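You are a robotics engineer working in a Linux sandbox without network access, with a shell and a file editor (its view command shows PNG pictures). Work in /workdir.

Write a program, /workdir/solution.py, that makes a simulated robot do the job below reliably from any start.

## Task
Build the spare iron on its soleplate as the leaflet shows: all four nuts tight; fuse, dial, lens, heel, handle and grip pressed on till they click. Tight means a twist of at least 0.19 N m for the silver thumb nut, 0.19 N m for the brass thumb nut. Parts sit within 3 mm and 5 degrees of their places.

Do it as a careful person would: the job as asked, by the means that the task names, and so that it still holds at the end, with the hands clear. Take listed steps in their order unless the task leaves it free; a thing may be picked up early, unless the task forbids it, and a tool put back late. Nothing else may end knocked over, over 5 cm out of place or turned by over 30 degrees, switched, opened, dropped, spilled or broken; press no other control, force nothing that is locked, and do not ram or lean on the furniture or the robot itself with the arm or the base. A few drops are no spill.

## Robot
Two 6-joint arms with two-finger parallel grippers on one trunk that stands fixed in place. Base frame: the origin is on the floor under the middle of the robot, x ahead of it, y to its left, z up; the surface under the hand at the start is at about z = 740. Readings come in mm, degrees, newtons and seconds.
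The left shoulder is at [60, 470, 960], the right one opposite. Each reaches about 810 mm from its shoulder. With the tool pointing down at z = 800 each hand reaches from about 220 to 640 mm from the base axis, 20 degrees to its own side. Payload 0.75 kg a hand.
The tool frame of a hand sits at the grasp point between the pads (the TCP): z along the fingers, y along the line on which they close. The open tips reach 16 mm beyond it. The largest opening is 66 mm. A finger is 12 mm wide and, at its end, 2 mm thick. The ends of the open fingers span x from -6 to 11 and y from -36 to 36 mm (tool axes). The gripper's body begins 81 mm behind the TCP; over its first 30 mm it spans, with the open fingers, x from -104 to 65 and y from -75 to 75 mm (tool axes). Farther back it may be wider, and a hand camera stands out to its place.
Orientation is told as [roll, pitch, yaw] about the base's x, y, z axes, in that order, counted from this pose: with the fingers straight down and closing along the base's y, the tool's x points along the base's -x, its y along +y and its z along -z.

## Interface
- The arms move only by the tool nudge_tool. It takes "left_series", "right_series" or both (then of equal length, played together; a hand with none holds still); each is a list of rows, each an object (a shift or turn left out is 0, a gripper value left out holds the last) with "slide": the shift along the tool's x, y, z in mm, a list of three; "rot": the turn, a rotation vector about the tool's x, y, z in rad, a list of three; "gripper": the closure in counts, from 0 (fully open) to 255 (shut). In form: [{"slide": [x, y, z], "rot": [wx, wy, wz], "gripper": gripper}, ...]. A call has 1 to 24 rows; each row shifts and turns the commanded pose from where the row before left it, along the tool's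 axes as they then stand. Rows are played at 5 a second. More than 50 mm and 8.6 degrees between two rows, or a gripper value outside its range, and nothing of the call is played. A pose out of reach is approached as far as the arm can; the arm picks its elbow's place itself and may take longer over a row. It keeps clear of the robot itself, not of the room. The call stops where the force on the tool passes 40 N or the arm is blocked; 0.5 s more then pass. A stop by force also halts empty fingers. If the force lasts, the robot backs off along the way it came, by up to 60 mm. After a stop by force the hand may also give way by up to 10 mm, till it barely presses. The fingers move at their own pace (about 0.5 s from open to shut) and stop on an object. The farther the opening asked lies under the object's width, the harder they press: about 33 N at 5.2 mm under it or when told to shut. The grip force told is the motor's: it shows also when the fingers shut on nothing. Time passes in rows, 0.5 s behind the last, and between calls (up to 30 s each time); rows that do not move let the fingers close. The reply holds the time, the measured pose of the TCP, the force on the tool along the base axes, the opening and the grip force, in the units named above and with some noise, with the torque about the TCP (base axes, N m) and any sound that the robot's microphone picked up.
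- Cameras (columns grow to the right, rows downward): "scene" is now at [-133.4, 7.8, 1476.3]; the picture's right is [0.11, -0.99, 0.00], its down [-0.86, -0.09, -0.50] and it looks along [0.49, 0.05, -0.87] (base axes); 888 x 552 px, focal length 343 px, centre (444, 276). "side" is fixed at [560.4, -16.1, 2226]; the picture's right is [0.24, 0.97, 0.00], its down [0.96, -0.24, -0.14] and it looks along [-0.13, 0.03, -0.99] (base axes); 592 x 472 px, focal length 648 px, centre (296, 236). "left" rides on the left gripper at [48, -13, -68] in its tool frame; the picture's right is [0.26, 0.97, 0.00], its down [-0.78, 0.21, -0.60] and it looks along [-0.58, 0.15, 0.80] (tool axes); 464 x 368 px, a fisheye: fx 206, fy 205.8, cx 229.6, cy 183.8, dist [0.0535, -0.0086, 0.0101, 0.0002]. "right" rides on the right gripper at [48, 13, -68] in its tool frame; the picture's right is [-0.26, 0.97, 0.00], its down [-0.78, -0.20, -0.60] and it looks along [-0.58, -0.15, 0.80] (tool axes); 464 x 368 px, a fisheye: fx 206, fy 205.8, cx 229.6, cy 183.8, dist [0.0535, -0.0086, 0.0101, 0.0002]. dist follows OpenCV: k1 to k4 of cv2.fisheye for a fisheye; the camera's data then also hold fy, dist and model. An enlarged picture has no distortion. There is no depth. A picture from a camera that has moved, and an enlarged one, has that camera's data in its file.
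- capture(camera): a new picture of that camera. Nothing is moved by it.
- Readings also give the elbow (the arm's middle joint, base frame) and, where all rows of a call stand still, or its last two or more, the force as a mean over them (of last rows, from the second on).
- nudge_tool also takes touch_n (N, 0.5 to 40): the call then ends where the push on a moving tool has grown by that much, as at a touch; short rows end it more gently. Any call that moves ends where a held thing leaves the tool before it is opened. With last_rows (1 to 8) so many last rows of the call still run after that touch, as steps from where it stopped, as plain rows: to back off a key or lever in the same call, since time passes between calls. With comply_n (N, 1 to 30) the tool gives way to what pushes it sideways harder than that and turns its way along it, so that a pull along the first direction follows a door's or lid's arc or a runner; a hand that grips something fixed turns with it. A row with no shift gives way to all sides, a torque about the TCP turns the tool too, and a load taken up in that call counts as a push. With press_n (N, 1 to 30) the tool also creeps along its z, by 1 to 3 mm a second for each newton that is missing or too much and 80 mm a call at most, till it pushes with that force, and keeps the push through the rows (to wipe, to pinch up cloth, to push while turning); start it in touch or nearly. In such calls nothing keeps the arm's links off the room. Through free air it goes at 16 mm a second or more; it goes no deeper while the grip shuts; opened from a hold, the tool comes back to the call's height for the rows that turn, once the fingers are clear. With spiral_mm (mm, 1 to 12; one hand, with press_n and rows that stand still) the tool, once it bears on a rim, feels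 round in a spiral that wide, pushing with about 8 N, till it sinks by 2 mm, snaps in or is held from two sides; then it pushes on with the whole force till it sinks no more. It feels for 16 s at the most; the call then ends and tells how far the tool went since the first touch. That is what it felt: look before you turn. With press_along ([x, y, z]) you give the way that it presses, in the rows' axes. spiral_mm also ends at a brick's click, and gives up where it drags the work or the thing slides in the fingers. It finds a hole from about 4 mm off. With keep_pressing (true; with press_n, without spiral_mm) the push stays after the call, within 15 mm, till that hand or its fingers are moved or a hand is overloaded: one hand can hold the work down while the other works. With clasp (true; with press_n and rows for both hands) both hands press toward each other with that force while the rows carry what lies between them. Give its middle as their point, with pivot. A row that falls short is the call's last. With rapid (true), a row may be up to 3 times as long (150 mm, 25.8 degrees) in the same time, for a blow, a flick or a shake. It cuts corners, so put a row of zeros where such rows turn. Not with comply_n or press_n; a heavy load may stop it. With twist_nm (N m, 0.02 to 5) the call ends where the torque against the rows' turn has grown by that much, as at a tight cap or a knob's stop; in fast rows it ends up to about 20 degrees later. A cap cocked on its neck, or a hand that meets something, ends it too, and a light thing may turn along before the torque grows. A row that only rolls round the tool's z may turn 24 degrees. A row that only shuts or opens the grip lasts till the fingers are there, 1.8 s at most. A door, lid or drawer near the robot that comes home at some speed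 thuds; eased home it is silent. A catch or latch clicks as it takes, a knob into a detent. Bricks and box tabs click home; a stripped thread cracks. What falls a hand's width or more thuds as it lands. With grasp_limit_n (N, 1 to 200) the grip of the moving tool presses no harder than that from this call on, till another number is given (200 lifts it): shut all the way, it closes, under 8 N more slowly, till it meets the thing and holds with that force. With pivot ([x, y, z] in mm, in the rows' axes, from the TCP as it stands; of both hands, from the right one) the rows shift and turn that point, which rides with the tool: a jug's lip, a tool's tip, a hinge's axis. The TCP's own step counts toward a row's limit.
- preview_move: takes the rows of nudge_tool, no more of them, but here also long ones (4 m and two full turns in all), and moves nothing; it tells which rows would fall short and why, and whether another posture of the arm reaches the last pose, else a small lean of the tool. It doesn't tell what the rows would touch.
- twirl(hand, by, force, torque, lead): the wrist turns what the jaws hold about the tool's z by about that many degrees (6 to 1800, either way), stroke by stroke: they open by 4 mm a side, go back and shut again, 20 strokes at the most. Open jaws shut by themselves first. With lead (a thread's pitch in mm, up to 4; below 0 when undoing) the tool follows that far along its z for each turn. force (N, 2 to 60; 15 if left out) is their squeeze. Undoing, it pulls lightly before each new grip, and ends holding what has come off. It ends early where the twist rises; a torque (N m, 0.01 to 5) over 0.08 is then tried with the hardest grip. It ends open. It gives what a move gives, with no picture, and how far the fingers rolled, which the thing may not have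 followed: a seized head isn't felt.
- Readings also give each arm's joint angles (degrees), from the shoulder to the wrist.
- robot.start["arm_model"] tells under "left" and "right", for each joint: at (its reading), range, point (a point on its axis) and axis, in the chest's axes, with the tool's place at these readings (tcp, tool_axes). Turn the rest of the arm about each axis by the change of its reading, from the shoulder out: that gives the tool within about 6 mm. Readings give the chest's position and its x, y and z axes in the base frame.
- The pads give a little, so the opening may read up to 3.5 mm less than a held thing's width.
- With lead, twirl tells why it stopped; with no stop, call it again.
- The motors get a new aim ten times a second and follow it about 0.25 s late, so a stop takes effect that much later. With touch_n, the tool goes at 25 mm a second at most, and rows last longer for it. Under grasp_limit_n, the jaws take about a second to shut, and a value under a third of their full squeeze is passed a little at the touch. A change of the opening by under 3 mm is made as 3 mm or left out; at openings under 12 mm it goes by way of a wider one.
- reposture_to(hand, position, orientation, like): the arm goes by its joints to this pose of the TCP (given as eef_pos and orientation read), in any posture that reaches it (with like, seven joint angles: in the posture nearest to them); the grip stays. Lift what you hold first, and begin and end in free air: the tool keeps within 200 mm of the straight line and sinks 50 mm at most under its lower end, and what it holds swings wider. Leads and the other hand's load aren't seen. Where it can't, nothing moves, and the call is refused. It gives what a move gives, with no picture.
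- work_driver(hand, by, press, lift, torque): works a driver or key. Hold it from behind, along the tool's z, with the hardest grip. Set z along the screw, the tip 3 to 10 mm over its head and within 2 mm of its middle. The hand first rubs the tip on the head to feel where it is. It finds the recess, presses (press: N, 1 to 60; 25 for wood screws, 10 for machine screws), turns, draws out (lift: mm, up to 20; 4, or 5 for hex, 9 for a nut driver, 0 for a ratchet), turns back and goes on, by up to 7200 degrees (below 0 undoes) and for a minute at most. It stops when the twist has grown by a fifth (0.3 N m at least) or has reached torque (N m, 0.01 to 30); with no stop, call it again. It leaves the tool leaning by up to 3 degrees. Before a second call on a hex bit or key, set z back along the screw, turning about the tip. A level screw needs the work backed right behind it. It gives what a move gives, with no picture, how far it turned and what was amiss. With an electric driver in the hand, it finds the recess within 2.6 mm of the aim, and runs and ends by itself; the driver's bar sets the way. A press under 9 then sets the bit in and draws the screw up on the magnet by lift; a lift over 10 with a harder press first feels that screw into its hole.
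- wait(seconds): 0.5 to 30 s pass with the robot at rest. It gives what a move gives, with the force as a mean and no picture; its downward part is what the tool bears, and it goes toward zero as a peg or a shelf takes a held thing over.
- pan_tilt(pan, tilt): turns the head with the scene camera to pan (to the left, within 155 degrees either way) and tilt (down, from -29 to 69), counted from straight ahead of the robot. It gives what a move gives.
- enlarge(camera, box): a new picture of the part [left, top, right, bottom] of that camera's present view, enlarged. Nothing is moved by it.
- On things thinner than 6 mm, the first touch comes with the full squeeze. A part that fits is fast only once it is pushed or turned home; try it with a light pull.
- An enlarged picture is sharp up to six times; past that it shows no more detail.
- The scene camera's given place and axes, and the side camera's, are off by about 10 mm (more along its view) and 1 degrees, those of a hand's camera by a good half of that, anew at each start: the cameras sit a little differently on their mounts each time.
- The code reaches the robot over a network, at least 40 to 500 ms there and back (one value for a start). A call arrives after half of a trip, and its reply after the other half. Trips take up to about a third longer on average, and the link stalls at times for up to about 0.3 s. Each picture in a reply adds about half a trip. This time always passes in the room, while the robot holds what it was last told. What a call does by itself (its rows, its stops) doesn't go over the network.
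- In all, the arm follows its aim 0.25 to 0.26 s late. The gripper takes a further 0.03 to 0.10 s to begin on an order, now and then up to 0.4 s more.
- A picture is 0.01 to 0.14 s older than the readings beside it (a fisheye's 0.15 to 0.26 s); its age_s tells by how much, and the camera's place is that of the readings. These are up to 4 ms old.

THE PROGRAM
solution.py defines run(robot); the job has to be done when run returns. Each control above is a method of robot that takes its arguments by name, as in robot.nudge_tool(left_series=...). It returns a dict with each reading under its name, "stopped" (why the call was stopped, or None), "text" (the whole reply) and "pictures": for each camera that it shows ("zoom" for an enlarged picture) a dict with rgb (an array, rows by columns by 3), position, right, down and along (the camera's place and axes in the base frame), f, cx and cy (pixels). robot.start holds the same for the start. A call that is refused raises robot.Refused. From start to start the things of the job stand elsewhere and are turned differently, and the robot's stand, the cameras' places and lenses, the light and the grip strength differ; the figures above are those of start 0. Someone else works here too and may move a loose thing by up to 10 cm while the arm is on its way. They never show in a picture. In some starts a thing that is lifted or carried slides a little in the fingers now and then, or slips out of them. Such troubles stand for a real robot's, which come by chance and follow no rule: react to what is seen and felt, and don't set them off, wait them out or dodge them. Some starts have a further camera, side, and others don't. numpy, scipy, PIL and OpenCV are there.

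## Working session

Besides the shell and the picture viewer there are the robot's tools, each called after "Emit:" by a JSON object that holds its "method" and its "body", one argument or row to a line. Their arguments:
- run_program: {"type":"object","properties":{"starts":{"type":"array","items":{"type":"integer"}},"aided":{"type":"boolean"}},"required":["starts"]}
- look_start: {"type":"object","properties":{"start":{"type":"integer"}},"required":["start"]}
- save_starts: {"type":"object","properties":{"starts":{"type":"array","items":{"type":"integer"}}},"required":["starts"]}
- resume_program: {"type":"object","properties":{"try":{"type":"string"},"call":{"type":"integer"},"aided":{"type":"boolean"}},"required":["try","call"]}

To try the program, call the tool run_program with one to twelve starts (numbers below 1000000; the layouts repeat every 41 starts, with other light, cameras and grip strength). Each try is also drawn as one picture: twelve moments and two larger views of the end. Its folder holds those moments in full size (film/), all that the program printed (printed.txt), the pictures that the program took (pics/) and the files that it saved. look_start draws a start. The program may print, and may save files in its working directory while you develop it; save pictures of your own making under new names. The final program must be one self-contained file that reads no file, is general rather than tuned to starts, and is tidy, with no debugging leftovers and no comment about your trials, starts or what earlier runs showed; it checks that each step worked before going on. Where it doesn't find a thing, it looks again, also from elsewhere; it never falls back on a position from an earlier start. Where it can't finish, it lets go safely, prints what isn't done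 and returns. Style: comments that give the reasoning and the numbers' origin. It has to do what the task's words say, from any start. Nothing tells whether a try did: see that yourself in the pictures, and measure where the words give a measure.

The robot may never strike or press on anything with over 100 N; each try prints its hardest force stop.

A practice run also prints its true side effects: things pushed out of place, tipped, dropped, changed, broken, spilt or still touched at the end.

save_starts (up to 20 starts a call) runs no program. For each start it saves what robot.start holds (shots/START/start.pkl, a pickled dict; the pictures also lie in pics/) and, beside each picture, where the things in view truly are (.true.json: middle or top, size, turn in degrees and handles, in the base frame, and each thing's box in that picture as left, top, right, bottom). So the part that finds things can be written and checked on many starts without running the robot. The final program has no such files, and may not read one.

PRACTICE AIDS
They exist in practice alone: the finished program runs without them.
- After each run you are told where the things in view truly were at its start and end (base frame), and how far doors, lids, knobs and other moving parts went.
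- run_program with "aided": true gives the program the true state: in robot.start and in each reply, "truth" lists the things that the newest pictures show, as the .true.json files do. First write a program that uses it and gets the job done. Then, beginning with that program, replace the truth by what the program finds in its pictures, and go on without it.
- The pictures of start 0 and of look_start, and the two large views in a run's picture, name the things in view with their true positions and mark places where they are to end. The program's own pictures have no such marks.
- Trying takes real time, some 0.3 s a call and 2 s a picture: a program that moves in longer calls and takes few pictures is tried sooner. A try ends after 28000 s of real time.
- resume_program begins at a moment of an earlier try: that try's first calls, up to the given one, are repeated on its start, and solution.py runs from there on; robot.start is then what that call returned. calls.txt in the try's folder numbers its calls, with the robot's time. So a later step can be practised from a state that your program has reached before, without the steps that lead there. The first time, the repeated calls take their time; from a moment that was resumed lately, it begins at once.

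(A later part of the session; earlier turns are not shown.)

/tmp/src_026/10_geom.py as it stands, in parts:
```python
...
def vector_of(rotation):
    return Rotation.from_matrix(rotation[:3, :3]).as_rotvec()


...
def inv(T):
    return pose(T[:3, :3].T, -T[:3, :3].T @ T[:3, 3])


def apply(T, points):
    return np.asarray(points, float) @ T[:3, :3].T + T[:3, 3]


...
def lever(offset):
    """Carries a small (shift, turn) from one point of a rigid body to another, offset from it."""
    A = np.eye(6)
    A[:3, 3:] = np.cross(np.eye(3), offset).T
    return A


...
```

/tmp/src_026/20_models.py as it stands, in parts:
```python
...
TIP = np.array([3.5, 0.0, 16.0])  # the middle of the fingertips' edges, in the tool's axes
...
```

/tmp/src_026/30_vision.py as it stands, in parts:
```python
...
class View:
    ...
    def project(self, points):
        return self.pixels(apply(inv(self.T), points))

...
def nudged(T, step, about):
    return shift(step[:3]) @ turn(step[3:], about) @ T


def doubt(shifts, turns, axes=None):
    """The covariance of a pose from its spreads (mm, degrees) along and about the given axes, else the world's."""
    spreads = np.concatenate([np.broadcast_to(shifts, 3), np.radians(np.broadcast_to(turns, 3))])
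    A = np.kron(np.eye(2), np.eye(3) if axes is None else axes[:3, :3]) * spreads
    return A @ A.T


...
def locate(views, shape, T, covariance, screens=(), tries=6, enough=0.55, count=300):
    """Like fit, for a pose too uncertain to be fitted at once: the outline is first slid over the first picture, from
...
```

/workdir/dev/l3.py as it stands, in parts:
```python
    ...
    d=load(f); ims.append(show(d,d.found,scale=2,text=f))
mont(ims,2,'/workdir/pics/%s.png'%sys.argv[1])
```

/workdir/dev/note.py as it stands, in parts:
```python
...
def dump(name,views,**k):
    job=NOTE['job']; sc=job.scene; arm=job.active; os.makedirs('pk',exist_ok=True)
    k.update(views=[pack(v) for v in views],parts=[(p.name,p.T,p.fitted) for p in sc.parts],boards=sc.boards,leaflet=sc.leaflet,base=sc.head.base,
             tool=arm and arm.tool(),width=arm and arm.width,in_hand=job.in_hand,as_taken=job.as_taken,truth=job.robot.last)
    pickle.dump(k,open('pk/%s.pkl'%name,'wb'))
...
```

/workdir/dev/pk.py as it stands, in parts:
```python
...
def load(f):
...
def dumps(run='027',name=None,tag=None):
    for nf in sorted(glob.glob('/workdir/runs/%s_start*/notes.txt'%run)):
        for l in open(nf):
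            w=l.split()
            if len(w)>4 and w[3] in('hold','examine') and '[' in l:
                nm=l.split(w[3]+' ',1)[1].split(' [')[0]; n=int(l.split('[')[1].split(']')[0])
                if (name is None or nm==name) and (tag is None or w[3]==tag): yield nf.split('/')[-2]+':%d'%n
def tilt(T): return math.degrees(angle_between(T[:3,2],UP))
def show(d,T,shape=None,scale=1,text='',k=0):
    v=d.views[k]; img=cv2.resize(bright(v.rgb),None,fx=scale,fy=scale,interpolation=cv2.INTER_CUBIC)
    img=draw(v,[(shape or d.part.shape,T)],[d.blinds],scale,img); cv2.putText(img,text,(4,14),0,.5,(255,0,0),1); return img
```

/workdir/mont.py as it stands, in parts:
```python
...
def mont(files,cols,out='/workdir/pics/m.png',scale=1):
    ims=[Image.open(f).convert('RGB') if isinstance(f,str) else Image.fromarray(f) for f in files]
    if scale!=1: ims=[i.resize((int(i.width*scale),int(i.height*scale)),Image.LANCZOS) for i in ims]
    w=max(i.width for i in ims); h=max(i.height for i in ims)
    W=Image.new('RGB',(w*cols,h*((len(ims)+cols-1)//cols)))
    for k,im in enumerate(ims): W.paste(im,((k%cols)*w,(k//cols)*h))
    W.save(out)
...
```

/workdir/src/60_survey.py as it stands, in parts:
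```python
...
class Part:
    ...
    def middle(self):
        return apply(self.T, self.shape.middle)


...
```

View /workdir/pics/z3.png

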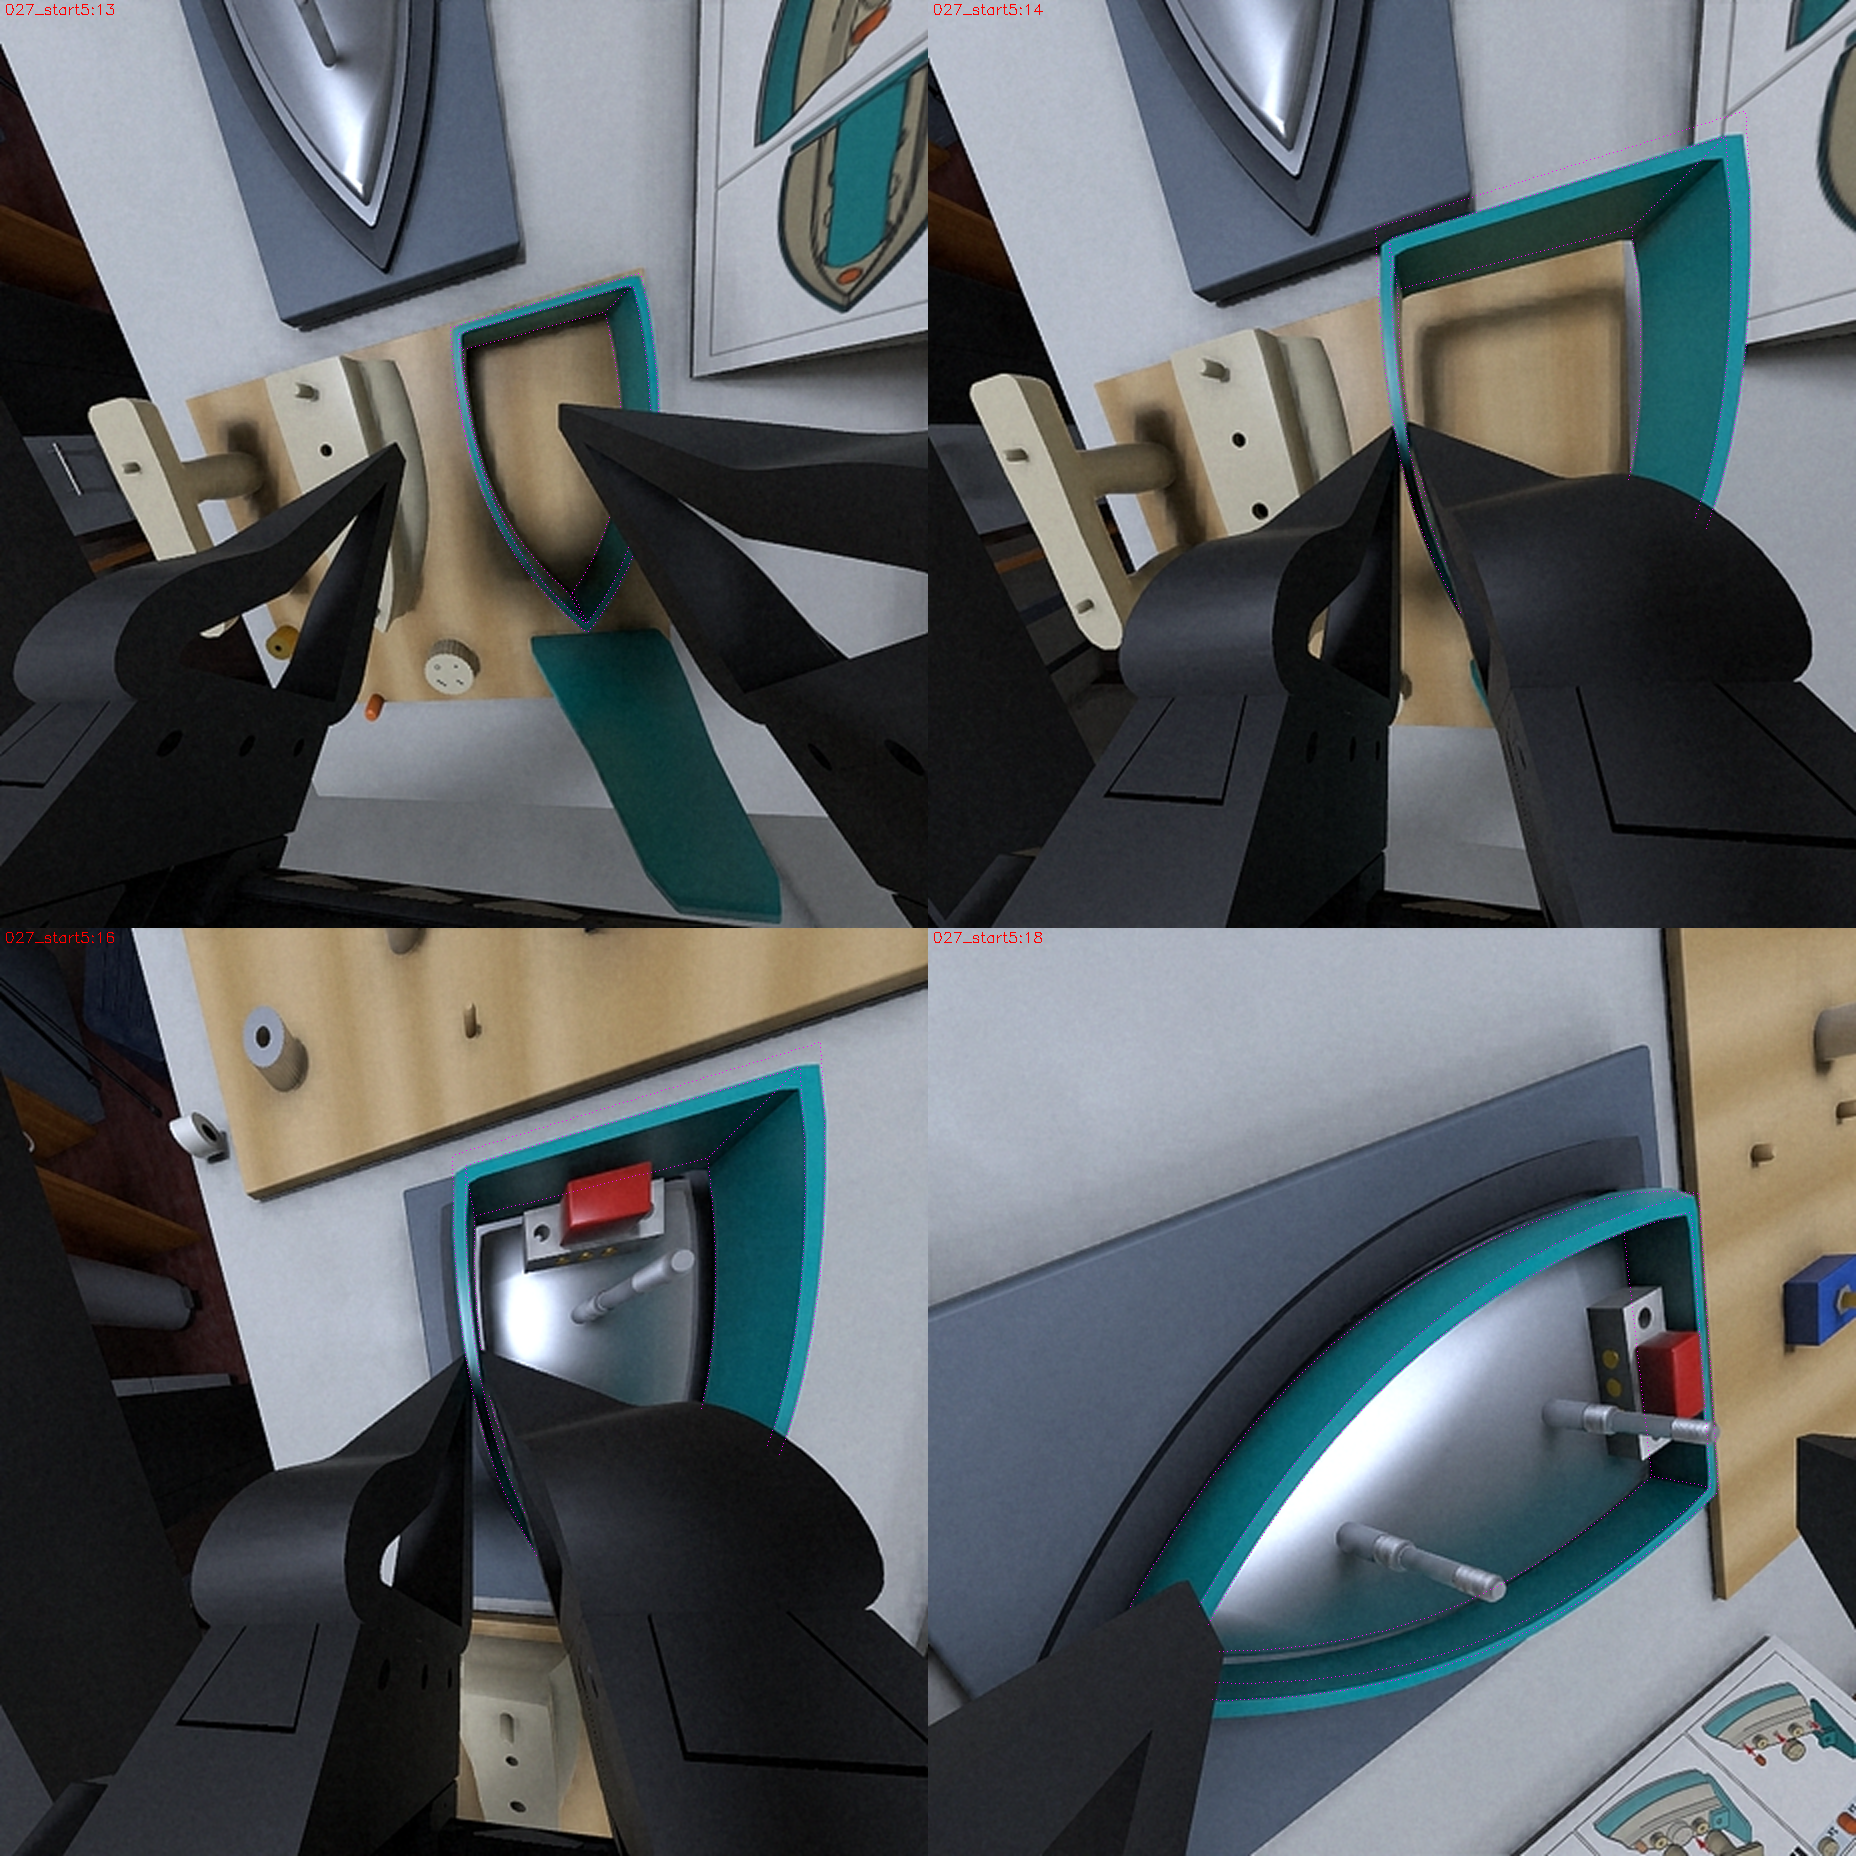

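```bash
cd /workdir && cat > dev/l4.py <<'E'
from pk import *
# gold fits by heavy search
k=int(sys.argv[1]); out={}
L=[f for f in dumps() if not('start37' in f and 50<int(f.split(':')[1])<122)]
for i,f in enumerate(L):
    if i%2!=k: continue
    d=load(f)
    if d.part is None: continue
    if d.tag=='hold':
        to=lever(d.part.middle()-apply(d.tool,TIP)); covs=[to@doubt((s,.6,s),(2.5,3*s,2.5),d.tool)@to.T for s in (3,6)]; scr=[d.blinds]
    else: covs=[d.doubt,d.doubt+doubt(2,2)]; scr=d.screens
    sh=d.part.shape
    old=fit(d.views,sh,d.found,covs[-1],scr,(3,),prior=d.prior)
    if old.support>.76: out[f]=(d.name_,d.tag,d.fitted,old.support,old.support,old.T,0); continue
    c=[old]+[locate(d.views,sh,d.prior,cv,scr,7,2) for cv in covs]
    rng=np.random.default_rng(1)
    for j in range(8):
        b=max(c,key=lambda x:x.merit)
        c.append(fit(d.views,sh,nudged(b.T,rng.multivariate_normal(np.zeros(6),covs[0]),apply(b.T,sh.middle)),covs[-1],scr,(12,7,4,3),prior=d.prior))
    b=max(c,key=lambda x:x.merit)
    out[f]=(d.name_,d.tag,d.fitted,old.support,b.support,b.T,np.linalg.norm(apply(b.T,sh.points)-apply(old.T,sh.points),axis=1).max())
    pickle.dump(out,open('/tmp/gold%d.pkl'%k,'wb'))
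pickle.dump(out,open('/tmp/gold%d.pkl'%k,'wb')); print(len(L))
E
export OMP_NUM_THREADS=1 OPENBLAS_NUM_THREADS=1; (time timeout 560 python3 dev/l4.py 0) 2>&1 | tail -4 & timeout 560 python3 dev/l4.py 1; wait
python3 - <<'E'
import pickle,collections,numpy as np
g={**pickle.load(open('/tmp/gold0.pkl','rb')),**pickle.load(open('/tmp/gold1.pkl','rb'))}
by=collections.defaultdict(list)
for f,(n,t,fit,s0,s1,T,dist) in g.items(): by[n,t,fit].append((s0,s1,dist))
for k,v in sorted(by.items()):
    v=np.array(v); print(k,len(v),'gold sup',np.percentile(v[:,1],[10,50,90]).round(2),'gain>.05: %d'%((v[:,1]-v[:,0]>.05).sum()),'and moved>1.5: %d'%(((v[:,1]-v[:,0]>.05)&(v[:,2]>1.5)).sum()),'moved>1.5 w/o gain: %d'%(((v[:,1]-v[:,0]<=.05)&(v[:,2]>1.5)).sum()))
E
```

```text
772

real	5m52.607s
user	5m48.081s
sys	0m0.733s
('brass nut', 'examine', False) 5 gold sup [0.64 0.68 0.7 ] gain>.05: 0 and moved>1.5: 0 moved>1.5 w/o gain: 1
('brass nut', 'examine', True) 11 gold sup [0.66 0.7  0.75] gain>.05: 0 and moved>1.5: 0 moved>1.5 w/o gain: 0
('brass nut', 'hold', False) 7 gold sup [0.63 0.64 0.67] gain>.05: 0 and moved>1.5: 0 moved>1.5 w/o gain: 0
('element', 'examine', False) 7 gold sup [0.64 0.73 0.82] gain>.05: 3 and moved>1.5: 3 moved>1.5 w/o gain: 0
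('element', 'examine', True) 3 gold sup [0.75 0.79 0.8 ] gain>.05: 0 and moved>1.5: 0 moved>1.5 w/o gain: 0
('element', 'hold', False) 7 gold sup [0.74 0.77 0.82] gain>.05: 0 and moved>1.5: 0 moved>1.5 w/o gain: 0
('fuse', 'examine', False) 66 gold sup [0.59 0.69 0.79] gain>.05: 8 and moved>1.5: 6 moved>1.5 w/o gain: 7
('fuse', 'examine', True) 11 gold sup [0.08 0.62 0.77] gain>.05: 2 and moved>1.5: 1 moved>1.5 w/o gain: 2
('fuse', 'hold', False) 61 gold sup [0.57 0.65 0.78] gain>.05: 9 and moved>1.5: 8 moved>1.5 w/o gain: 12
('grip', 'examine', False) 15 gold sup [0.76 0.84 0.87] gain>.05: 3 and moved>1.5: 3 moved>1.5 w/o gain: 0
('grip', 'examine', True) 6 gold sup [0.79 0.84 0.85] gain>.05: 0 and moved>1.5: 0 moved>1.5 w/o gain: 0
('grip', 'hold', False) 18 gold sup [0.68 0.81 0.84] gain>.05: 1 and moved>1.5: 1 moved>1.5 w/o gain: 0
('handle', 'examine', False) 15 gold sup [0.54 0.71 0.77] gain>.05: 0 and moved>1.5: 0 moved>1.5 w/o gain: 3
('handle', 'examine', True) 25 gold sup [0.59 0.65 0.74] gain>.05: 3 and moved>1.5: 3 moved>1.5 w/o gain: 2
('handle', 'hold', False) 26 gold sup [0.54 0.71 0.77] gain>.05: 0 and moved>1.5: 0 moved>1.5 w/o gain: 1
('heel', 'examine', False) 51 gold sup [0.07 0.22 0.75] gain>.05: 8 and moved>1.5: 8 moved>1.5 w/o gain: 25
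('heel', 'examine', True) 6 gold sup [0.66 0.71 0.74] gain>.05: 0 and moved>1.5: 0 moved>1.5 w/o gain: 0
('heel', 'hold', False) 16 gold sup [0.63 0.67 0.75] gain>.05: 1 and moved>1.5: 0 moved>1.5 w/o gain: 0
('hood', 'examine', False) 21 gold sup [0.66 0.71 0.75] gain>.05: 0 and moved>1.5: 0 moved>1.5 w/o gain: 0
('hood', 'examine', True) 34 gold sup [0.63 0.65 0.67] gain>.05: 0 and moved>1.5: 0 moved>1.5 w/o gain: 2
('hood', 'hold', False) 56 gold sup [0.69 0.74 0.76] gain>.05: 2 and moved>1.5: 1 moved>1.5 w/o gain: 0
('insulator', 'examine', False) 5 gold sup [0.82 0.85 0.89] gain>.05: 0 and moved>1.5: 0 moved>1.5 w/o gain: 0
('insulator', 'examine', True) 3 gold sup [0.75 0.77 0.86] gain>.05: 0 and moved>1.5: 0 moved>1.5 w/o gain: 0
('insulator', 'hold', False) 7 gold sup [0.82 0.84 0.88] gain>.05: 0 and moved>1.5: 0 moved>1.5 w/o gain: 0
('lens', 'examine', False) 12 gold sup [0.63 0.7  0.73] gain>.05: 1 and moved>1.5: 1 moved>1.5 w/o gain: 1
('lens', 'examine', True) 16 gold sup [0.61 0.7  0.77] gain>.05: 1 and moved>1.5: 1 moved>1.5 w/o gain: 0
('lens', 'hold', False) 20 gold sup [0.59 0.67 0.75] gain>.05: 3 and moved>1.5: 3 moved>1.5 w/o gain: 1
('pressure plate', 'examine', False) 6 gold sup [0.65 0.69 0.71] gain>.05: 0 and moved>1.5: 0 moved>1.5 w/o gain: 0
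('pressure plate', 'examine', True) 3 gold sup [0.61 0.61 0.63] gain>.05: 0 and moved>1.5: 0 moved>1.5 w/o gain: 0
('pressure plate', 'hold', False) 10 gold sup [0.59 0.72 0.76] gain>.05: 0 and moved>1.5: 0 moved>1.5 w/o gain: 1
('silver nut', 'examine', False) 11 gold sup [0.54 0.62 0.67] gain>.05: 1 and moved>1.5: 1 moved>1.5 w/o gain: 0
('silver nut', 'examine', True) 15 gold sup [0.66 0.71 0.8 ] gain>.05: 1 and moved>1.5: 0 moved>1.5 w/o gain: 0
('silver nut', 'hold', False) 11 gold sup [0.58 0.63 0.73] gain>.05: 0 and moved>1.5: 0 moved>1.5 w/o gain: 0
('skirt', 'examine', False) 21 gold sup [0.68 0.72 0.76] gain>.05: 1 and moved>1.5: 1 moved>1.5 w/o gain: 0
('skirt', 'examine', True) 21 gold sup [0.7  0.75 0.79] gain>.05: 3 and moved>1.5: 3 moved>1.5 w/o gain: 1
('skirt', 'hold', False) 57 gold sup [0.66 0.73 0.77] gain>.05: 29 and moved>1.5: 29 moved>1.5 w/o gain: 2
('spacer', 'examine', False) 4 gold sup [0.64 0.69 0.71] gain>.05: 0 and moved>1.5: 0 moved>1.5 w/o gain: 0
('spacer', 'examine', True) 2 gold sup [0.75 0.78 0.82] gain>.05: 0 and moved>1.5: 0 moved>1.5 w/o gain: 0
('spacer', 'hold', False) 6 gold sup [0.54 0.69 0.72] gain>.05: 1 and moved>1.5: 1 moved>1.5 w/o gain: 0
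('terminal block', 'examine', False) 20 gold sup [0.65 0.76 0.8 ] gain>.05: 3 and moved>1.5: 2 moved>1.5 w/o gain: 2
('terminal block', 'examine', True) 7 gold sup [0.68 0.76 0.78] gain>.05: 0 and moved>1.5: 0 moved>1.5 w/o gain: 0
('terminal block', 'hold', False) 21 gold sup [0.64 0.71 0.79] gain>.05: 3 and moved>1.5: 2 moved>1.5 w/o gain: 0
('thermostat', 'examine', False) 13 gold sup [0.33 0.65 0.74] gain>.05: 3 and moved>1.5: 3 moved>1.5 w/o gain: 2
('thermostat', 'examine', True) 3 gold sup [0.59 0.72 0.73] gain>.05: 0 and moved>1.5: 0 moved>1.5 w/o gain: 0
('thermostat', 'hold', False) 11 gold sup [0.57 0.66 0.71] gain>.05: 0 and moved>1.5: 0 moved>1.5 w/o gain: 0
```

```bash
cd /workdir && cat > dev/l5.py <<'E'
from pk import *
g={**pickle.load(open('/tmp/gold0.pkl','rb')),**pickle.load(open('/tmp/gold1.pkl','rb'))}
L=[f for f,(n,t,ft,s0,s1,T,dist) in g.items() if s1-s0>.05 and dist>1.5 and s1>.5]
def loc2(views,shape,T,cov,screens,tries,enough,scale,reaches,slide):
    best=locate(views,shape,T,cov,screens,slide,enough); rng=np.random.default_rng(0)
    for k in range(tries):
        if best.support>=enough: break
        if k%2==0: step=rng.multivariate_normal(np.zeros(6),cov)*scale
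        else: step=-step
        f=fit(views,shape,nudged(best.T,step,apply(best.T,shape.middle)),cov,screens,reaches,prior=T)
        best=max(best,f,key=lambda c:c.merit)
    return best
S={'l4':(0,.74,1,None,4),'l10':(0,.74,1,None,10),'l2h8':(8,.74,1,(12,7,4,3),2),'l2h8s':(8,.74,1,(8,4,3),2),'l2h8w':(8,.74,1,(20,12,7,4,3),2),'l4h10':(10,.74,.7,(12,6,3),4)}
names=list(S)[int(sys.argv[1])::2]; R={n:[] for n in names}; TT={n:0 for n in names}
for f in L:
    d=load(f)
    if d.tag=='hold': to=lever(d.part.middle()-apply(d.tool,TIP)); s=3.5; cov=to@doubt((s,.6,s),(2.5,3*s,2.5),d.tool)@to.T; scr=[d.blinds]
    else: cov=d.doubt+doubt(1,1); scr=d.screens
    for n in names:
        t0=time.time(); b=loc2(d.views,d.part.shape,d.prior,cov,scr,*S[n]); TT[n]+=time.time()-t0
        if b.support<g[f][4]-.04: R[n].append('%s/%s%.2f<%.2f'%(f[9:],d.name_[:4]+d.tag[0],b.support,g[f][4]))
for n in names: print(n,len(R[n]),'of',len(L),'%.2fs'%(TT[n]/len(L)),' '.join(R[n]))
E
export OMP_NUM_THREADS=1 OPENBLAS_NUM_THREADS=1; timeout 560 python3 dev/l5.py 0 & timeout 560 python3 dev/l5.py 1; wait
```

```text
l4 26 of 71 0.19s 0:3/eleme0.42<0.59 0:49/there0.23<0.53 13:40/spach0.61<0.69 13:52/fusee0.57<0.63 13:65/fuseh0.61<0.69 19:6/skire0.71<0.80 24:56/terme0.58<0.71 3:4/skirh0.71<0.77 30:3/skire0.69<0.74 30:14/skirh0.63<0.70 30:18/skirh0.59<0.67 30:30/skirh0.61<0.69 33:13/fuseh0.62<0.67 33:33/fuseh0.57<0.65 33:60/lense0.56<0.61 37:123/lensh0.58<0.70 5:47/hoodh0.63<0.72 9:50/hande0.52<0.57 0:84/fuseh0.61<0.79 13:61/fusee0.43<0.55 30:20/skirh0.60<0.69 30:24/skirh0.63<0.72 33:52/lensh0.62<0.71 33:57/lense0.60<0.68 37:38/fusee0.73<0.77 7:5/skirh0.40<0.70
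l2h8 17 of 71 0.22s 0:49/there0.46<0.53 13:40/spach0.61<0.69 13:52/fusee0.55<0.63 13:65/fuseh0.61<0.69 24:56/terme0.58<0.71 30:14/skirh0.63<0.70 30:18/skirh0.60<0.67 33:60/lense0.56<0.61 37:123/lensh0.57<0.70 9:50/hande0.52<0.57 0:84/fuseh0.61<0.79 13:61/fusee0.43<0.55 19:4/skirh0.70<0.77 30:24/skirh0.64<0.72 33:57/lense0.60<0.68 7:5/skirh0.40<0.70 9:3/termh0.74<0.79
l2h8w 12 of 71 0.25s 0:3/eleme0.53<0.59 13:40/spach0.61<0.69 13:65/fuseh0.61<0.69 24:56/terme0.58<0.71 30:18/skirh0.60<0.67 33:60/lense0.56<0.61 37:123/lensh0.58<0.70 9:50/hande0.52<0.57 0:84/fuseh0.61<0.79 13:61/fusee0.43<0.55 33:57/lense0.60<0.68 37:38/fusee0.73<0.77
l10 11 of 71 0.37s 0:3/eleme0.52<0.59 13:40/spach0.61<0.69 13:65/fuseh0.61<0.69 24:56/terme0.58<0.71 33:60/lense0.56<0.61 37:123/lensh0.60<0.70 9:50/hande0.53<0.57 0:84/fuseh0.61<0.79 13:61/fusee0.43<0.55 33:52/lensh0.63<0.71 33:57/lense0.60<0.68
l2h8s 20 of 71 0.17s 0:49/there0.37<0.53 13:40/spach0.61<0.69 13:65/fuseh0.61<0.69 19:3/skirh0.53<0.74 19:12/skirh0.57<0.77 24:56/terme0.58<0.71 30:14/skirh0.63<0.70 30:18/skirh0.60<0.67 30:30/skirh0.61<0.69 33:33/fuseh0.56<0.65 33:60/lense0.57<0.61 37:123/lensh0.60<0.70 9:50/hande0.52<0.57 0:84/fuseh0.61<0.79 13:61/fusee0.43<0.55 19:4/skirh0.59<0.77 30:20/skirh0.60<0.69 30:24/skirh0.64<0.72 33:57/lense0.61<0.68 7:5/skirh0.40<0.70
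l4h10 12 of 71 0.26s 13:40/spach0.61<0.69 13:65/fuseh0.61<0.69 24:56/terme0.58<0.71 30:14/skirh0.64<0.70 30:18/skirh0.60<0.67 33:60/lense0.56<0.61 37:123/lensh0.61<0.70 9:50/hande0.52<0.57 0:84/fuseh0.62<0.79 13:61/fusee0.43<0.55 30:24/skirh0.64<0.72 33:57/lense0.60<0.68
```

```bash
cd /workdir && cat > dev/l6.py <<'E'
from pk import *
g={**pickle.load(open('/tmp/gold0.pkl','rb')),**pickle.load(open('/tmp/gold1.pkl','rb'))}
ims=[]
for f in ['027_start'+x for x in sys.argv[2:]]:
    d=load(f); G=g[f][5]; sh=d.part.shape
    c=d.views[0].project(apply(G,sh.middle)).astype(int)
    for T,t in ((d.found,'old %.2f'%g[f][3]),(G,'gold %.2f'%g[f][4])):
        im=show(d,T,scale=2); a=np.clip(c*2-150,0,928-300); im=im[a[1]:a[1]+300,a[0]:a[0]+300].copy(); cv2.putText(im,f[9:]+t,(4,14),0,.5,(0,255,0),1); ims.append(im)
    for T in (d.prior,d.found,G):
        m=inv(d.tool)@T@inv(d.as_taken); print(f,d.name_,'slid',(apply(inv(d.tool)@T,sh.middle)-apply(d.as_taken,sh.middle)).round(1),np.degrees(vector_of(m)).round(),'tilt %.0f true %s'%(tilt(T),d.tilt))
mont(ims,6,'/workdir/pics/%s.png'%sys.argv[1])
E
export OMP_NUM_THREADS=1; python3 dev/l6.py z4 0:84 33:52 13:65 13:40 33:13 33:33 37:123 33:57 33:60
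```

```text
027_start0:84 fuse slid [-0.1 -0.   0.8] [-1. -3. -0.] tilt 90 true 87
027_start0:84 fuse slid [0.2 0.1 0.5] [-2. -0. -1.] tilt 87 true 87
027_start0:84 fuse slid [0.2 0.7 7.2] [-1. 24. -0.] tilt 63 true 87
027_start33:52 lens slid [-0.7 -0.5  1.2] [-0. -1.  0.] tilt 90 true 89
027_start33:52 lens slid [-0.6 -0.6  1.5] [-0.  3.  0.] tilt 87 true 89
027_start33:52 lens slid [-2.  -0.8  4.4] [-1.  7.  1.] tilt 82 true 89
027_start13:65 fuse slid [ 1.4 -0.4 -0.7] [-1. -0. -3.] tilt 90 true 93
027_start13:65 fuse slid [ 1.  -0.3  0.3] [-1. -1. -3.] tilt 91 true 93
027_start13:65 fuse slid [-0.4  0.5  6.1] [ 1.  6. -2.] tilt 84 true 93
027_start13:40 spacer slid [-0. -0. -0.] [-0.  0.  0.] tilt 1 true 0
027_start13:40 spacer slid [-0.   0.  -0.7] [ 0.  1. -0.] tilt 1 true 0
027_start13:40 spacer slid [-5.5 -0.2 -6.6] [-1. 47.  1.] tilt 47 true 0
027_start33:13 fuse slid [-1.2  0.1  0.2] [-2. -3. -2.] tilt 0 true 2
027_start33:13 fuse slid [-1.4  0.2  0.6] [-3. -2. -2.] tilt 0 true 2
027_start33:13 fuse slid [-3.7  0.7  7.4] [-0. 12. -3.] tilt 14 true 2
027_start33:33 fuse slid [-0. -0.  0.] [0. 0. 0.] tilt 90 true 89
027_start33:33 fuse slid [-1.3  0.2  1.2] [-3. -2. -2.] tilt 91 true 89
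027_start33:33 fuse slid [-2.6  1.   4.9] [ 1.  8. -1.] tilt 82 true 89
027_start37:123 lens slid [-2.   0.6  0.7] [ 2. -3.  0.] tilt 0 true 139
027_start37:123 lens slid [-2.7  0.6  1.8] [ 1. -8. -0.] tilt 5 true 139
027_start37:123 lens slid [-8.3 -0.3 10.5] [0. 6. 1.] tilt 9 true 139
027_start33:57 lens slid [-33.6  -0.9  25.7] [-1. -0.  0.] tilt 1 true 31
027_start33:57 lens slid [-28.2  -0.4  27.4] [-1. -0.  1.] tilt 0 true 31
027_start33:57 lens slid [-25.8  -0.   22.9] [  1. -11.   2.] tilt 11 true 31
027_start33:60 lens slid [-10.8  -0.4  42.4] [-0. 29. -0.] tilt 2 true 31
027_start33:60 lens slid [-12.1  -1.3  42.1] [ 1. 28.  0.] tilt 2 true 31
027_start33:60 lens slid [-10.8  -0.9  36.8] [ 3. 33.  2.] tilt 4 true 31
```

View /workdir/pics/z4.png

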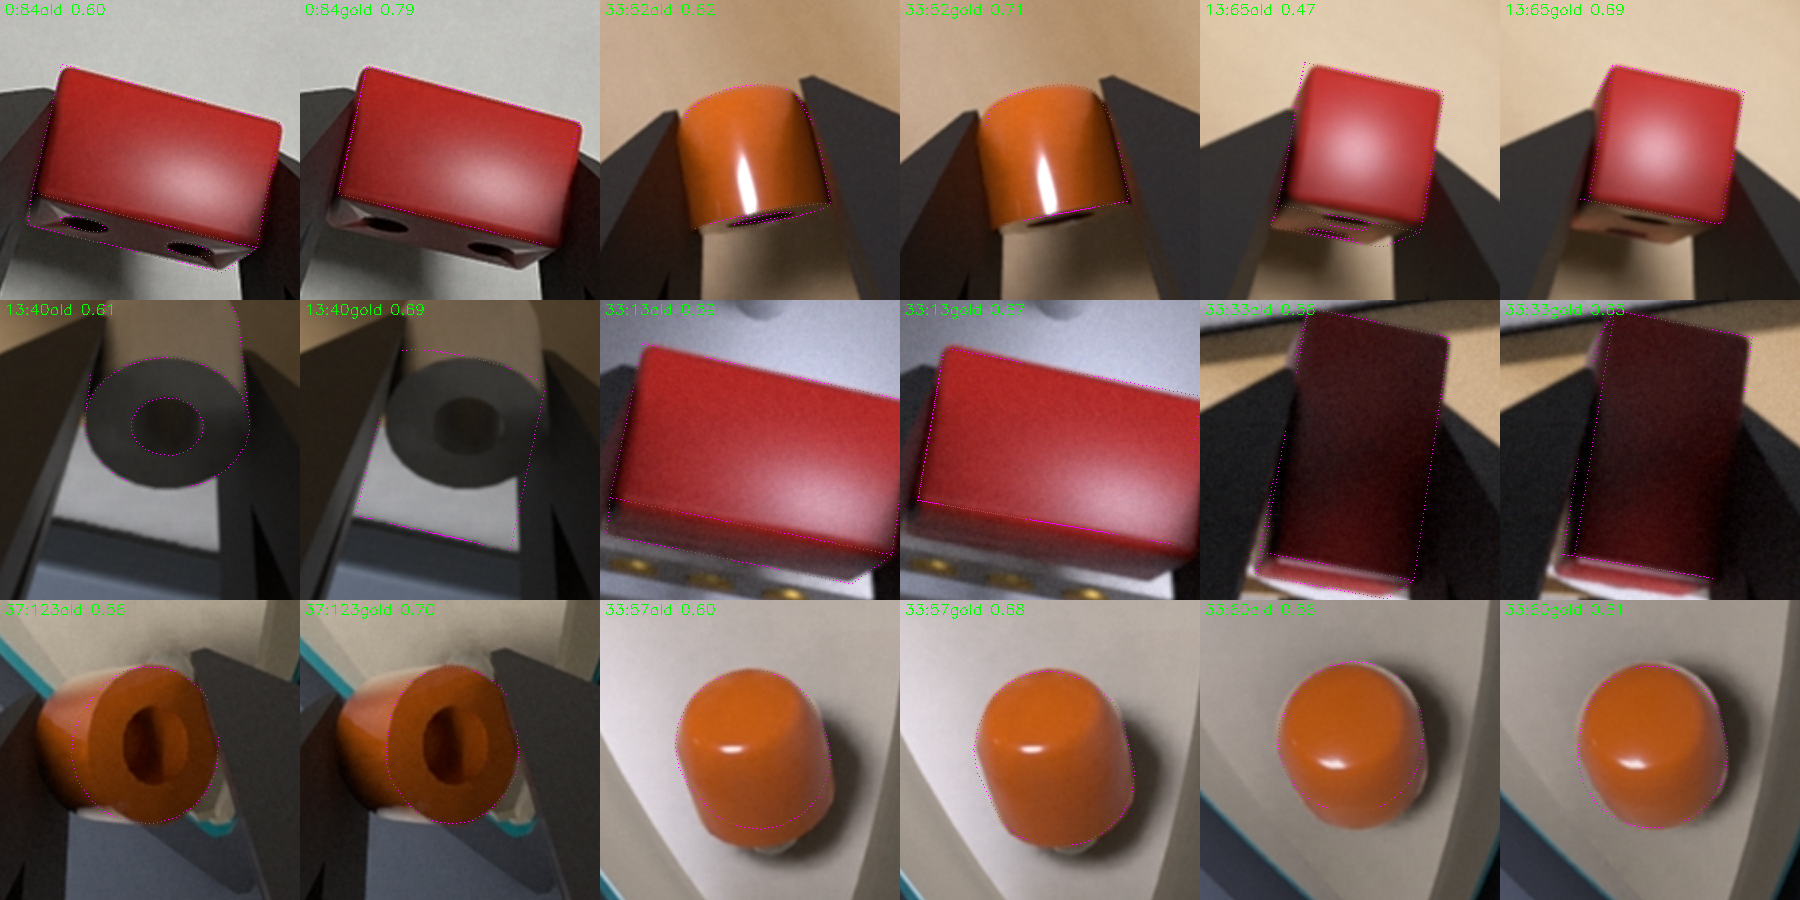

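```bash
cd /workdir && cat > dev/clk.py <<'E'
import glob,re,collections,sys
R=collections.defaultdict(list)
for nf in sorted(sum((glob.glob('/workdir/runs/%s_start*/notes.txt'%r) for r in sys.argv[1:]),[])):
    cur=None; seq=None
    for l in open(nf):
        w=l.split()
        if len(w)<4: continue
        if w[3]=='STEP': cur=' '.join(w[4:])
        if cur not in('fuse','lens','dial','heel','handle','grip'): continue
        if w[3]=='entry': seq=[nf.split('/')[-2].replace('_start','/'),'e'+w[5]]; R[cur].append(seq)
        elif seq is not None and w[3] in('stirred','snag'): seq.append(w[3][:2]+(w[6] if w[3]=='stirred' else w[5]))
        elif seq is not None and w[3]=='seat': seq.append('s%s(r%s)'%(w[5],w[6]))
        elif seq is not None and w[3]=='push':
            v=re.findall(r'\[([^\]]*)\]',l); f=int(w[4]); z=float(v[0].split()[2]); F=float(v[1].split()[2]); c=l.strip().endswith('True')
            if f==12 and seq[-1][0] in 'p': seq.append('|')
            elif seq[-1][0]=='p': seq.pop()
            seq.append('p%d:z%.1f,F%.0f%s'%(f,z,F,'!' if c else ''))
for k,v in R.items():
    print('==',k)
    print('; '.join(' '.join(s) for s in v))
E
python3 dev/clk.py 024 025 026 027
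```

```text
== handle
024/0 e3.4 s2.0(r0.0) p36:z-0.3,F24!; 024/19 e2.5 s0.1(r0.0) p60:z-0.7,F35 | p52:z-0.4,F35; 024/19 e4.7 s4.2(r0.0) p20:z-0.2,F15!; 024/22 e7.7 s-0.0(r0.0) p28:z-1.3,F17!; 024/35 e8.4 s1.4(r0.0) p36:z-1.4,F22!; 026/11 e4.2 s0.8(r0.0) p36:z-1.3,F16!; 026/19 e6.7 s0.7(r0.0) p52:z-1.2,F26!; 026/30 e3.7 s0.0(r0.0) p36:z-0.6,F22!; 026/33 e4.6 s1.0(r0.0) p52:z-0.1,F24!; 026/5 e9.0 sn9.4 sn9.6 s0.1(r0.0) p44:z-1.3,F23!; 026/7 e4.5 s1.5(r0.0) p44:z-1.1,F20!; 027/3 e7.9 sn8.1 sn7.3 sn6.7 s7.0(r0.0) p60:z6.1,F32 | p60:z9.4,F32 | p60:z10.4,F0; 027/3 e7.6 sn7.2 s3.2(r0.0) p44:z-0.7,F27!; 027/30 e4.6 s0.6(r0.0) p44:z-0.7,F28!; 027/33 e6.8 s-0.4(r0.0) p52:z-1.2,F-1 | p28:z-1.6,F18!; 027/35 e7.7 sn7.2 sn6.0 sn5.9 s5.6(r0.0) p52:z6.0,F-4 | p52:z9.8,F-2; 027/35 e7.5 sn7.6 sn7.0 sn7.2 s7.0(r0.0) p60:z5.0,F-2; 027/35 e5.6 s0.7(r0.0) p28:z-2.3,F15!; 027/9 e4.7 s1.8(r0.0) p60:z-1.0,F-1 | p60:z0.1,F1 | p52:z-0.3,F1; 027/9 e8.3 s1.1(r0.0) p28:z-0.6,F15!
== grip
024/0 e2.7 s2.4(r0.0) p36:z1.9,F18!; 024/19 e1.8 s1.9(r0.0) p52:z1.6,F1 | p28:z-0.1,F23!; 024/19 e1.3 s1.5(r0.0) p60:z0.7,F34 | p68:z-0.1,F-2 | p44:z-0.0,F0 | p44:z2.5,F2 | p52:z0.0,F1 | p52:z1.0,F1 | p60:z0.4,F-1 | p44:z-1.2,F4 | p44:z2.3,F1; 024/22 e3.9; 024/22 e5.0; 024/22 e4.8; 024/35 e3.3 s3.8(r0.0) p36:z3.0,F-4 | p36:z-1.6,F23!; 026/11 e2.5 s0.7(r0.0) p44:z-0.9,F26!; 026/19 e2.5 s2.5(r0.0) p52:z2.4,F1 | p44:z0.6,F23!; 026/30 e2.2 s2.0(r0.0) p44:z0.8,F19!; 026/33 e3.3 s3.7(r0.0) p52:z3.5,F-4 | p52:z2.3,F1 | p52:z2.3,F-2; 026/33 e3.5 s3.6(r0.0) p52:z3.5,F-2 | p44:z-3.0,F22!; 026/5 e4.0 st4.1; 026/5 e4.1 st4.4; 026/5 e4.2 st4.6; 026/5 e5.6 st6.1; 026/5 e2.5 s2.2(r0.0) p52:z1.2,F29!; 026/7 e2.7 s2.9(r0.0) p44:z0.2,F24!; 027/3 e2.4 s2.1(r0.0) p52:z1.0,F19!; 027/30 e2.4 s2.1(r0.0) p68:z2.1,F1 | p52:z-0.6,F27!; 027/35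 e2.2 s1.7(r0.0) p44:z-1.3,F16!; 027/9 e2.3 s2.3(r0.0) p44:z2.4,F-3 | p44:z0.3,F-0!
== lens
024/19 e3.2 s0.2(r0.0) p60:z-0.6,F36!; 024/8 e0.4 s0.4(r0.4) p12:z-11.9,F4; 026/11 e3.5 s-0.2(r0.0) p20:z-1.4,F11!; 026/19 e3.3 s0.2(r0.0) p28:z-1.3,F18!; 026/24 e3.7 s-0.2(r0.0) p60:z-1.0,F33 | p28:z0.0,F11!; 026/30 e3.9 s3.0(r0.0) p52:z-3.3,F1!; 026/33 e2.8 s-0.1(r0.0) p36:z-0.9,F22!; 026/37 e2.8 s2.2(r0.0) p52:z-5.6,F26; 026/37 e2.4 s0.2(r0.0) p68:z-1.7,F-1; 026/5 e2.4 s2.2(r0.0) p28:z-2.0,F11!; 026/7 e2.4 s0.1(r0.0) p20:z-1.2,F13!; 026/9 e3.3 s3.4(r0.0) p60:z1.6,F-2; 027/3 e3.6 s-0.4(r0.0) p20:z-2.2,F12!; 027/30 e1.9 s1.5(r0.0) p28:z-0.9,F15!; 027/33 e3.4 s2.3(r0.0) p68:z0.1,F36; 027/33 e1.9 s0.4(r0.0) p60:z0.2,F-1 | p52:z1.6,F-1 | p68:z0.7,F33 | p60:z-0.1,F33; 027/33 e3.5 s0.9(r0.0) p28:z-0.2,F13!
== heel
024/35 e6.1 s0.1(r0.0) p20:z-2.0,F15!; 024/8 e9.3; 024/8 e0.6 s0.7(r0.0) p60:z-0.4,F1 | p44:z1.2,F-1 | p44:z0.3,F-0 | p60:z-0.9,F2 | p52:z0.8,F-0 | p60:z0.6,F-2 | p44:z-0.1,F-2 | p52:z0.8,F1; 026/19 e3.7 s0.6(r0.0) p28:z-1.9,F15!; 026/24 e5.6 s1.0(r0.0) p28:z-2.5,F15!; 026/30 e4.0 s0.8(r0.0) p28:z-1.3,F17!; 026/33 e6.1 s1.7(r0.0) p36:z-2.3,F22!; 026/37 e0.6 s0.5(r0.0) p28:z-1.8,F16!; 026/5 e4.4 s0.2(r0.0) p28:z0.1,F17!; 026/9 e3.5 s0.6(r0.0) p44:z-0.0,F23!; 027/3 e1.7 s1.2(r0.0) p20:z0.4,F17!; 027/30 e5.0 s0.3(r0.0) p20:z0.0,F12!; 027/7 e6.2 s0.7(r0.0) p36:z-2.0,F20!
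== dial
024/35 e4.7 s1.4(r0.0) p28:z-0.4,F19!; 026/11 e5.0 s0.9(r0.0) p44:z-0.9,F26!; 026/19 e2.2 s1.3(r0.0) p36:z-0.1,F16!; 026/24 e4.6 s0.9(r0.0) p28:z-0.3,F14!; 026/30 e0.8 s1.4(r0.0) p28:z-0.6,F16!; 026/33 e3.6 s1.6(r0.0) p36:z-0.2,F20!; 026/5 e2.4 s0.9(r0.0) p44:z-3.7,F24!; 026/7 e3.9 sn7.8 s1.4(r0.0) p28:z-0.7,F17!
== fuse
025/21 e2.1 s2.0(r0.1) p36:z1.3,F16!; 025/24 e7.2 st7.5; 025/24 e7.2 st7.2; 025/24 e8.5 st8.8; 025/24 e2.3 s-1.0(r0.0) p20:z-3.1,F18!; 025/30 e6.0 st6.2; 025/30 e2.2 s1.2(r0.0) p28:z0.1,F14!; 025/35 e2.3 s-1.7(r0.0) p20:z-2.7,F14!; 026/11 e4.6 st4.6; 026/11 e2.9 s0.9(r0.0) p36:z-0.4,F17!; 026/19 e2.3 s2.0(r0.0) p36:z1.2,F18!; 026/24 e2.9 s2.9(r3.1) p44:z-0.4,F20!; 026/30 e1.8 s1.8(r0.0) p28:z0.2,F20!; 026/33 e1.7 s-2.2(r0.0) p28:z-4.9,F16!; 026/37 e2.1 s2.1(r0.0) p36:z0.8,F18!; 026/5 e2.1 s0.2(r0.0) p36:z-1.0,F18!; 026/7 e2.0 s0.0(r0.0) p36:z-2.1,F18!; 026/9 e2.1 s-0.5(r0.0) p28:z-2.6,F16!; 027/0 e2.4 s0.1(r0.0) p28:z-1.4,F18!; 027/13 e17.5 st17.3; 027/13 e17.3 st17.0; 027/13 e17.1 st17.1; 027/13 e15.4 st14.9; 027/13 e15.2 st14.8; 027/13 e15.0 st14.7; 027/13 e14.8 st14.3; 027/13 e14.8 st14.4; 027/13 e14.5 st14.6; 027/13 e18.0 st17.6; 027/13 e17.4 st17.2; 027/13 e16.3 st16.5; 027/13 e17.3 st17.5; 027/13 e17.2 st17.4; 027/13 e16.9 st17.1; 027/13 e19.8 st19.9; 027/33 e3.1 s3.2(r0.0) p76:z-4.3,F1; 027/33 e2.1 s-0.1(r0.0) p36:z-3.5,F19!; 027/9 e4.1 s4.2(r0.0) p76:z0.3,F35 | p36:z0.2,F15!
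```

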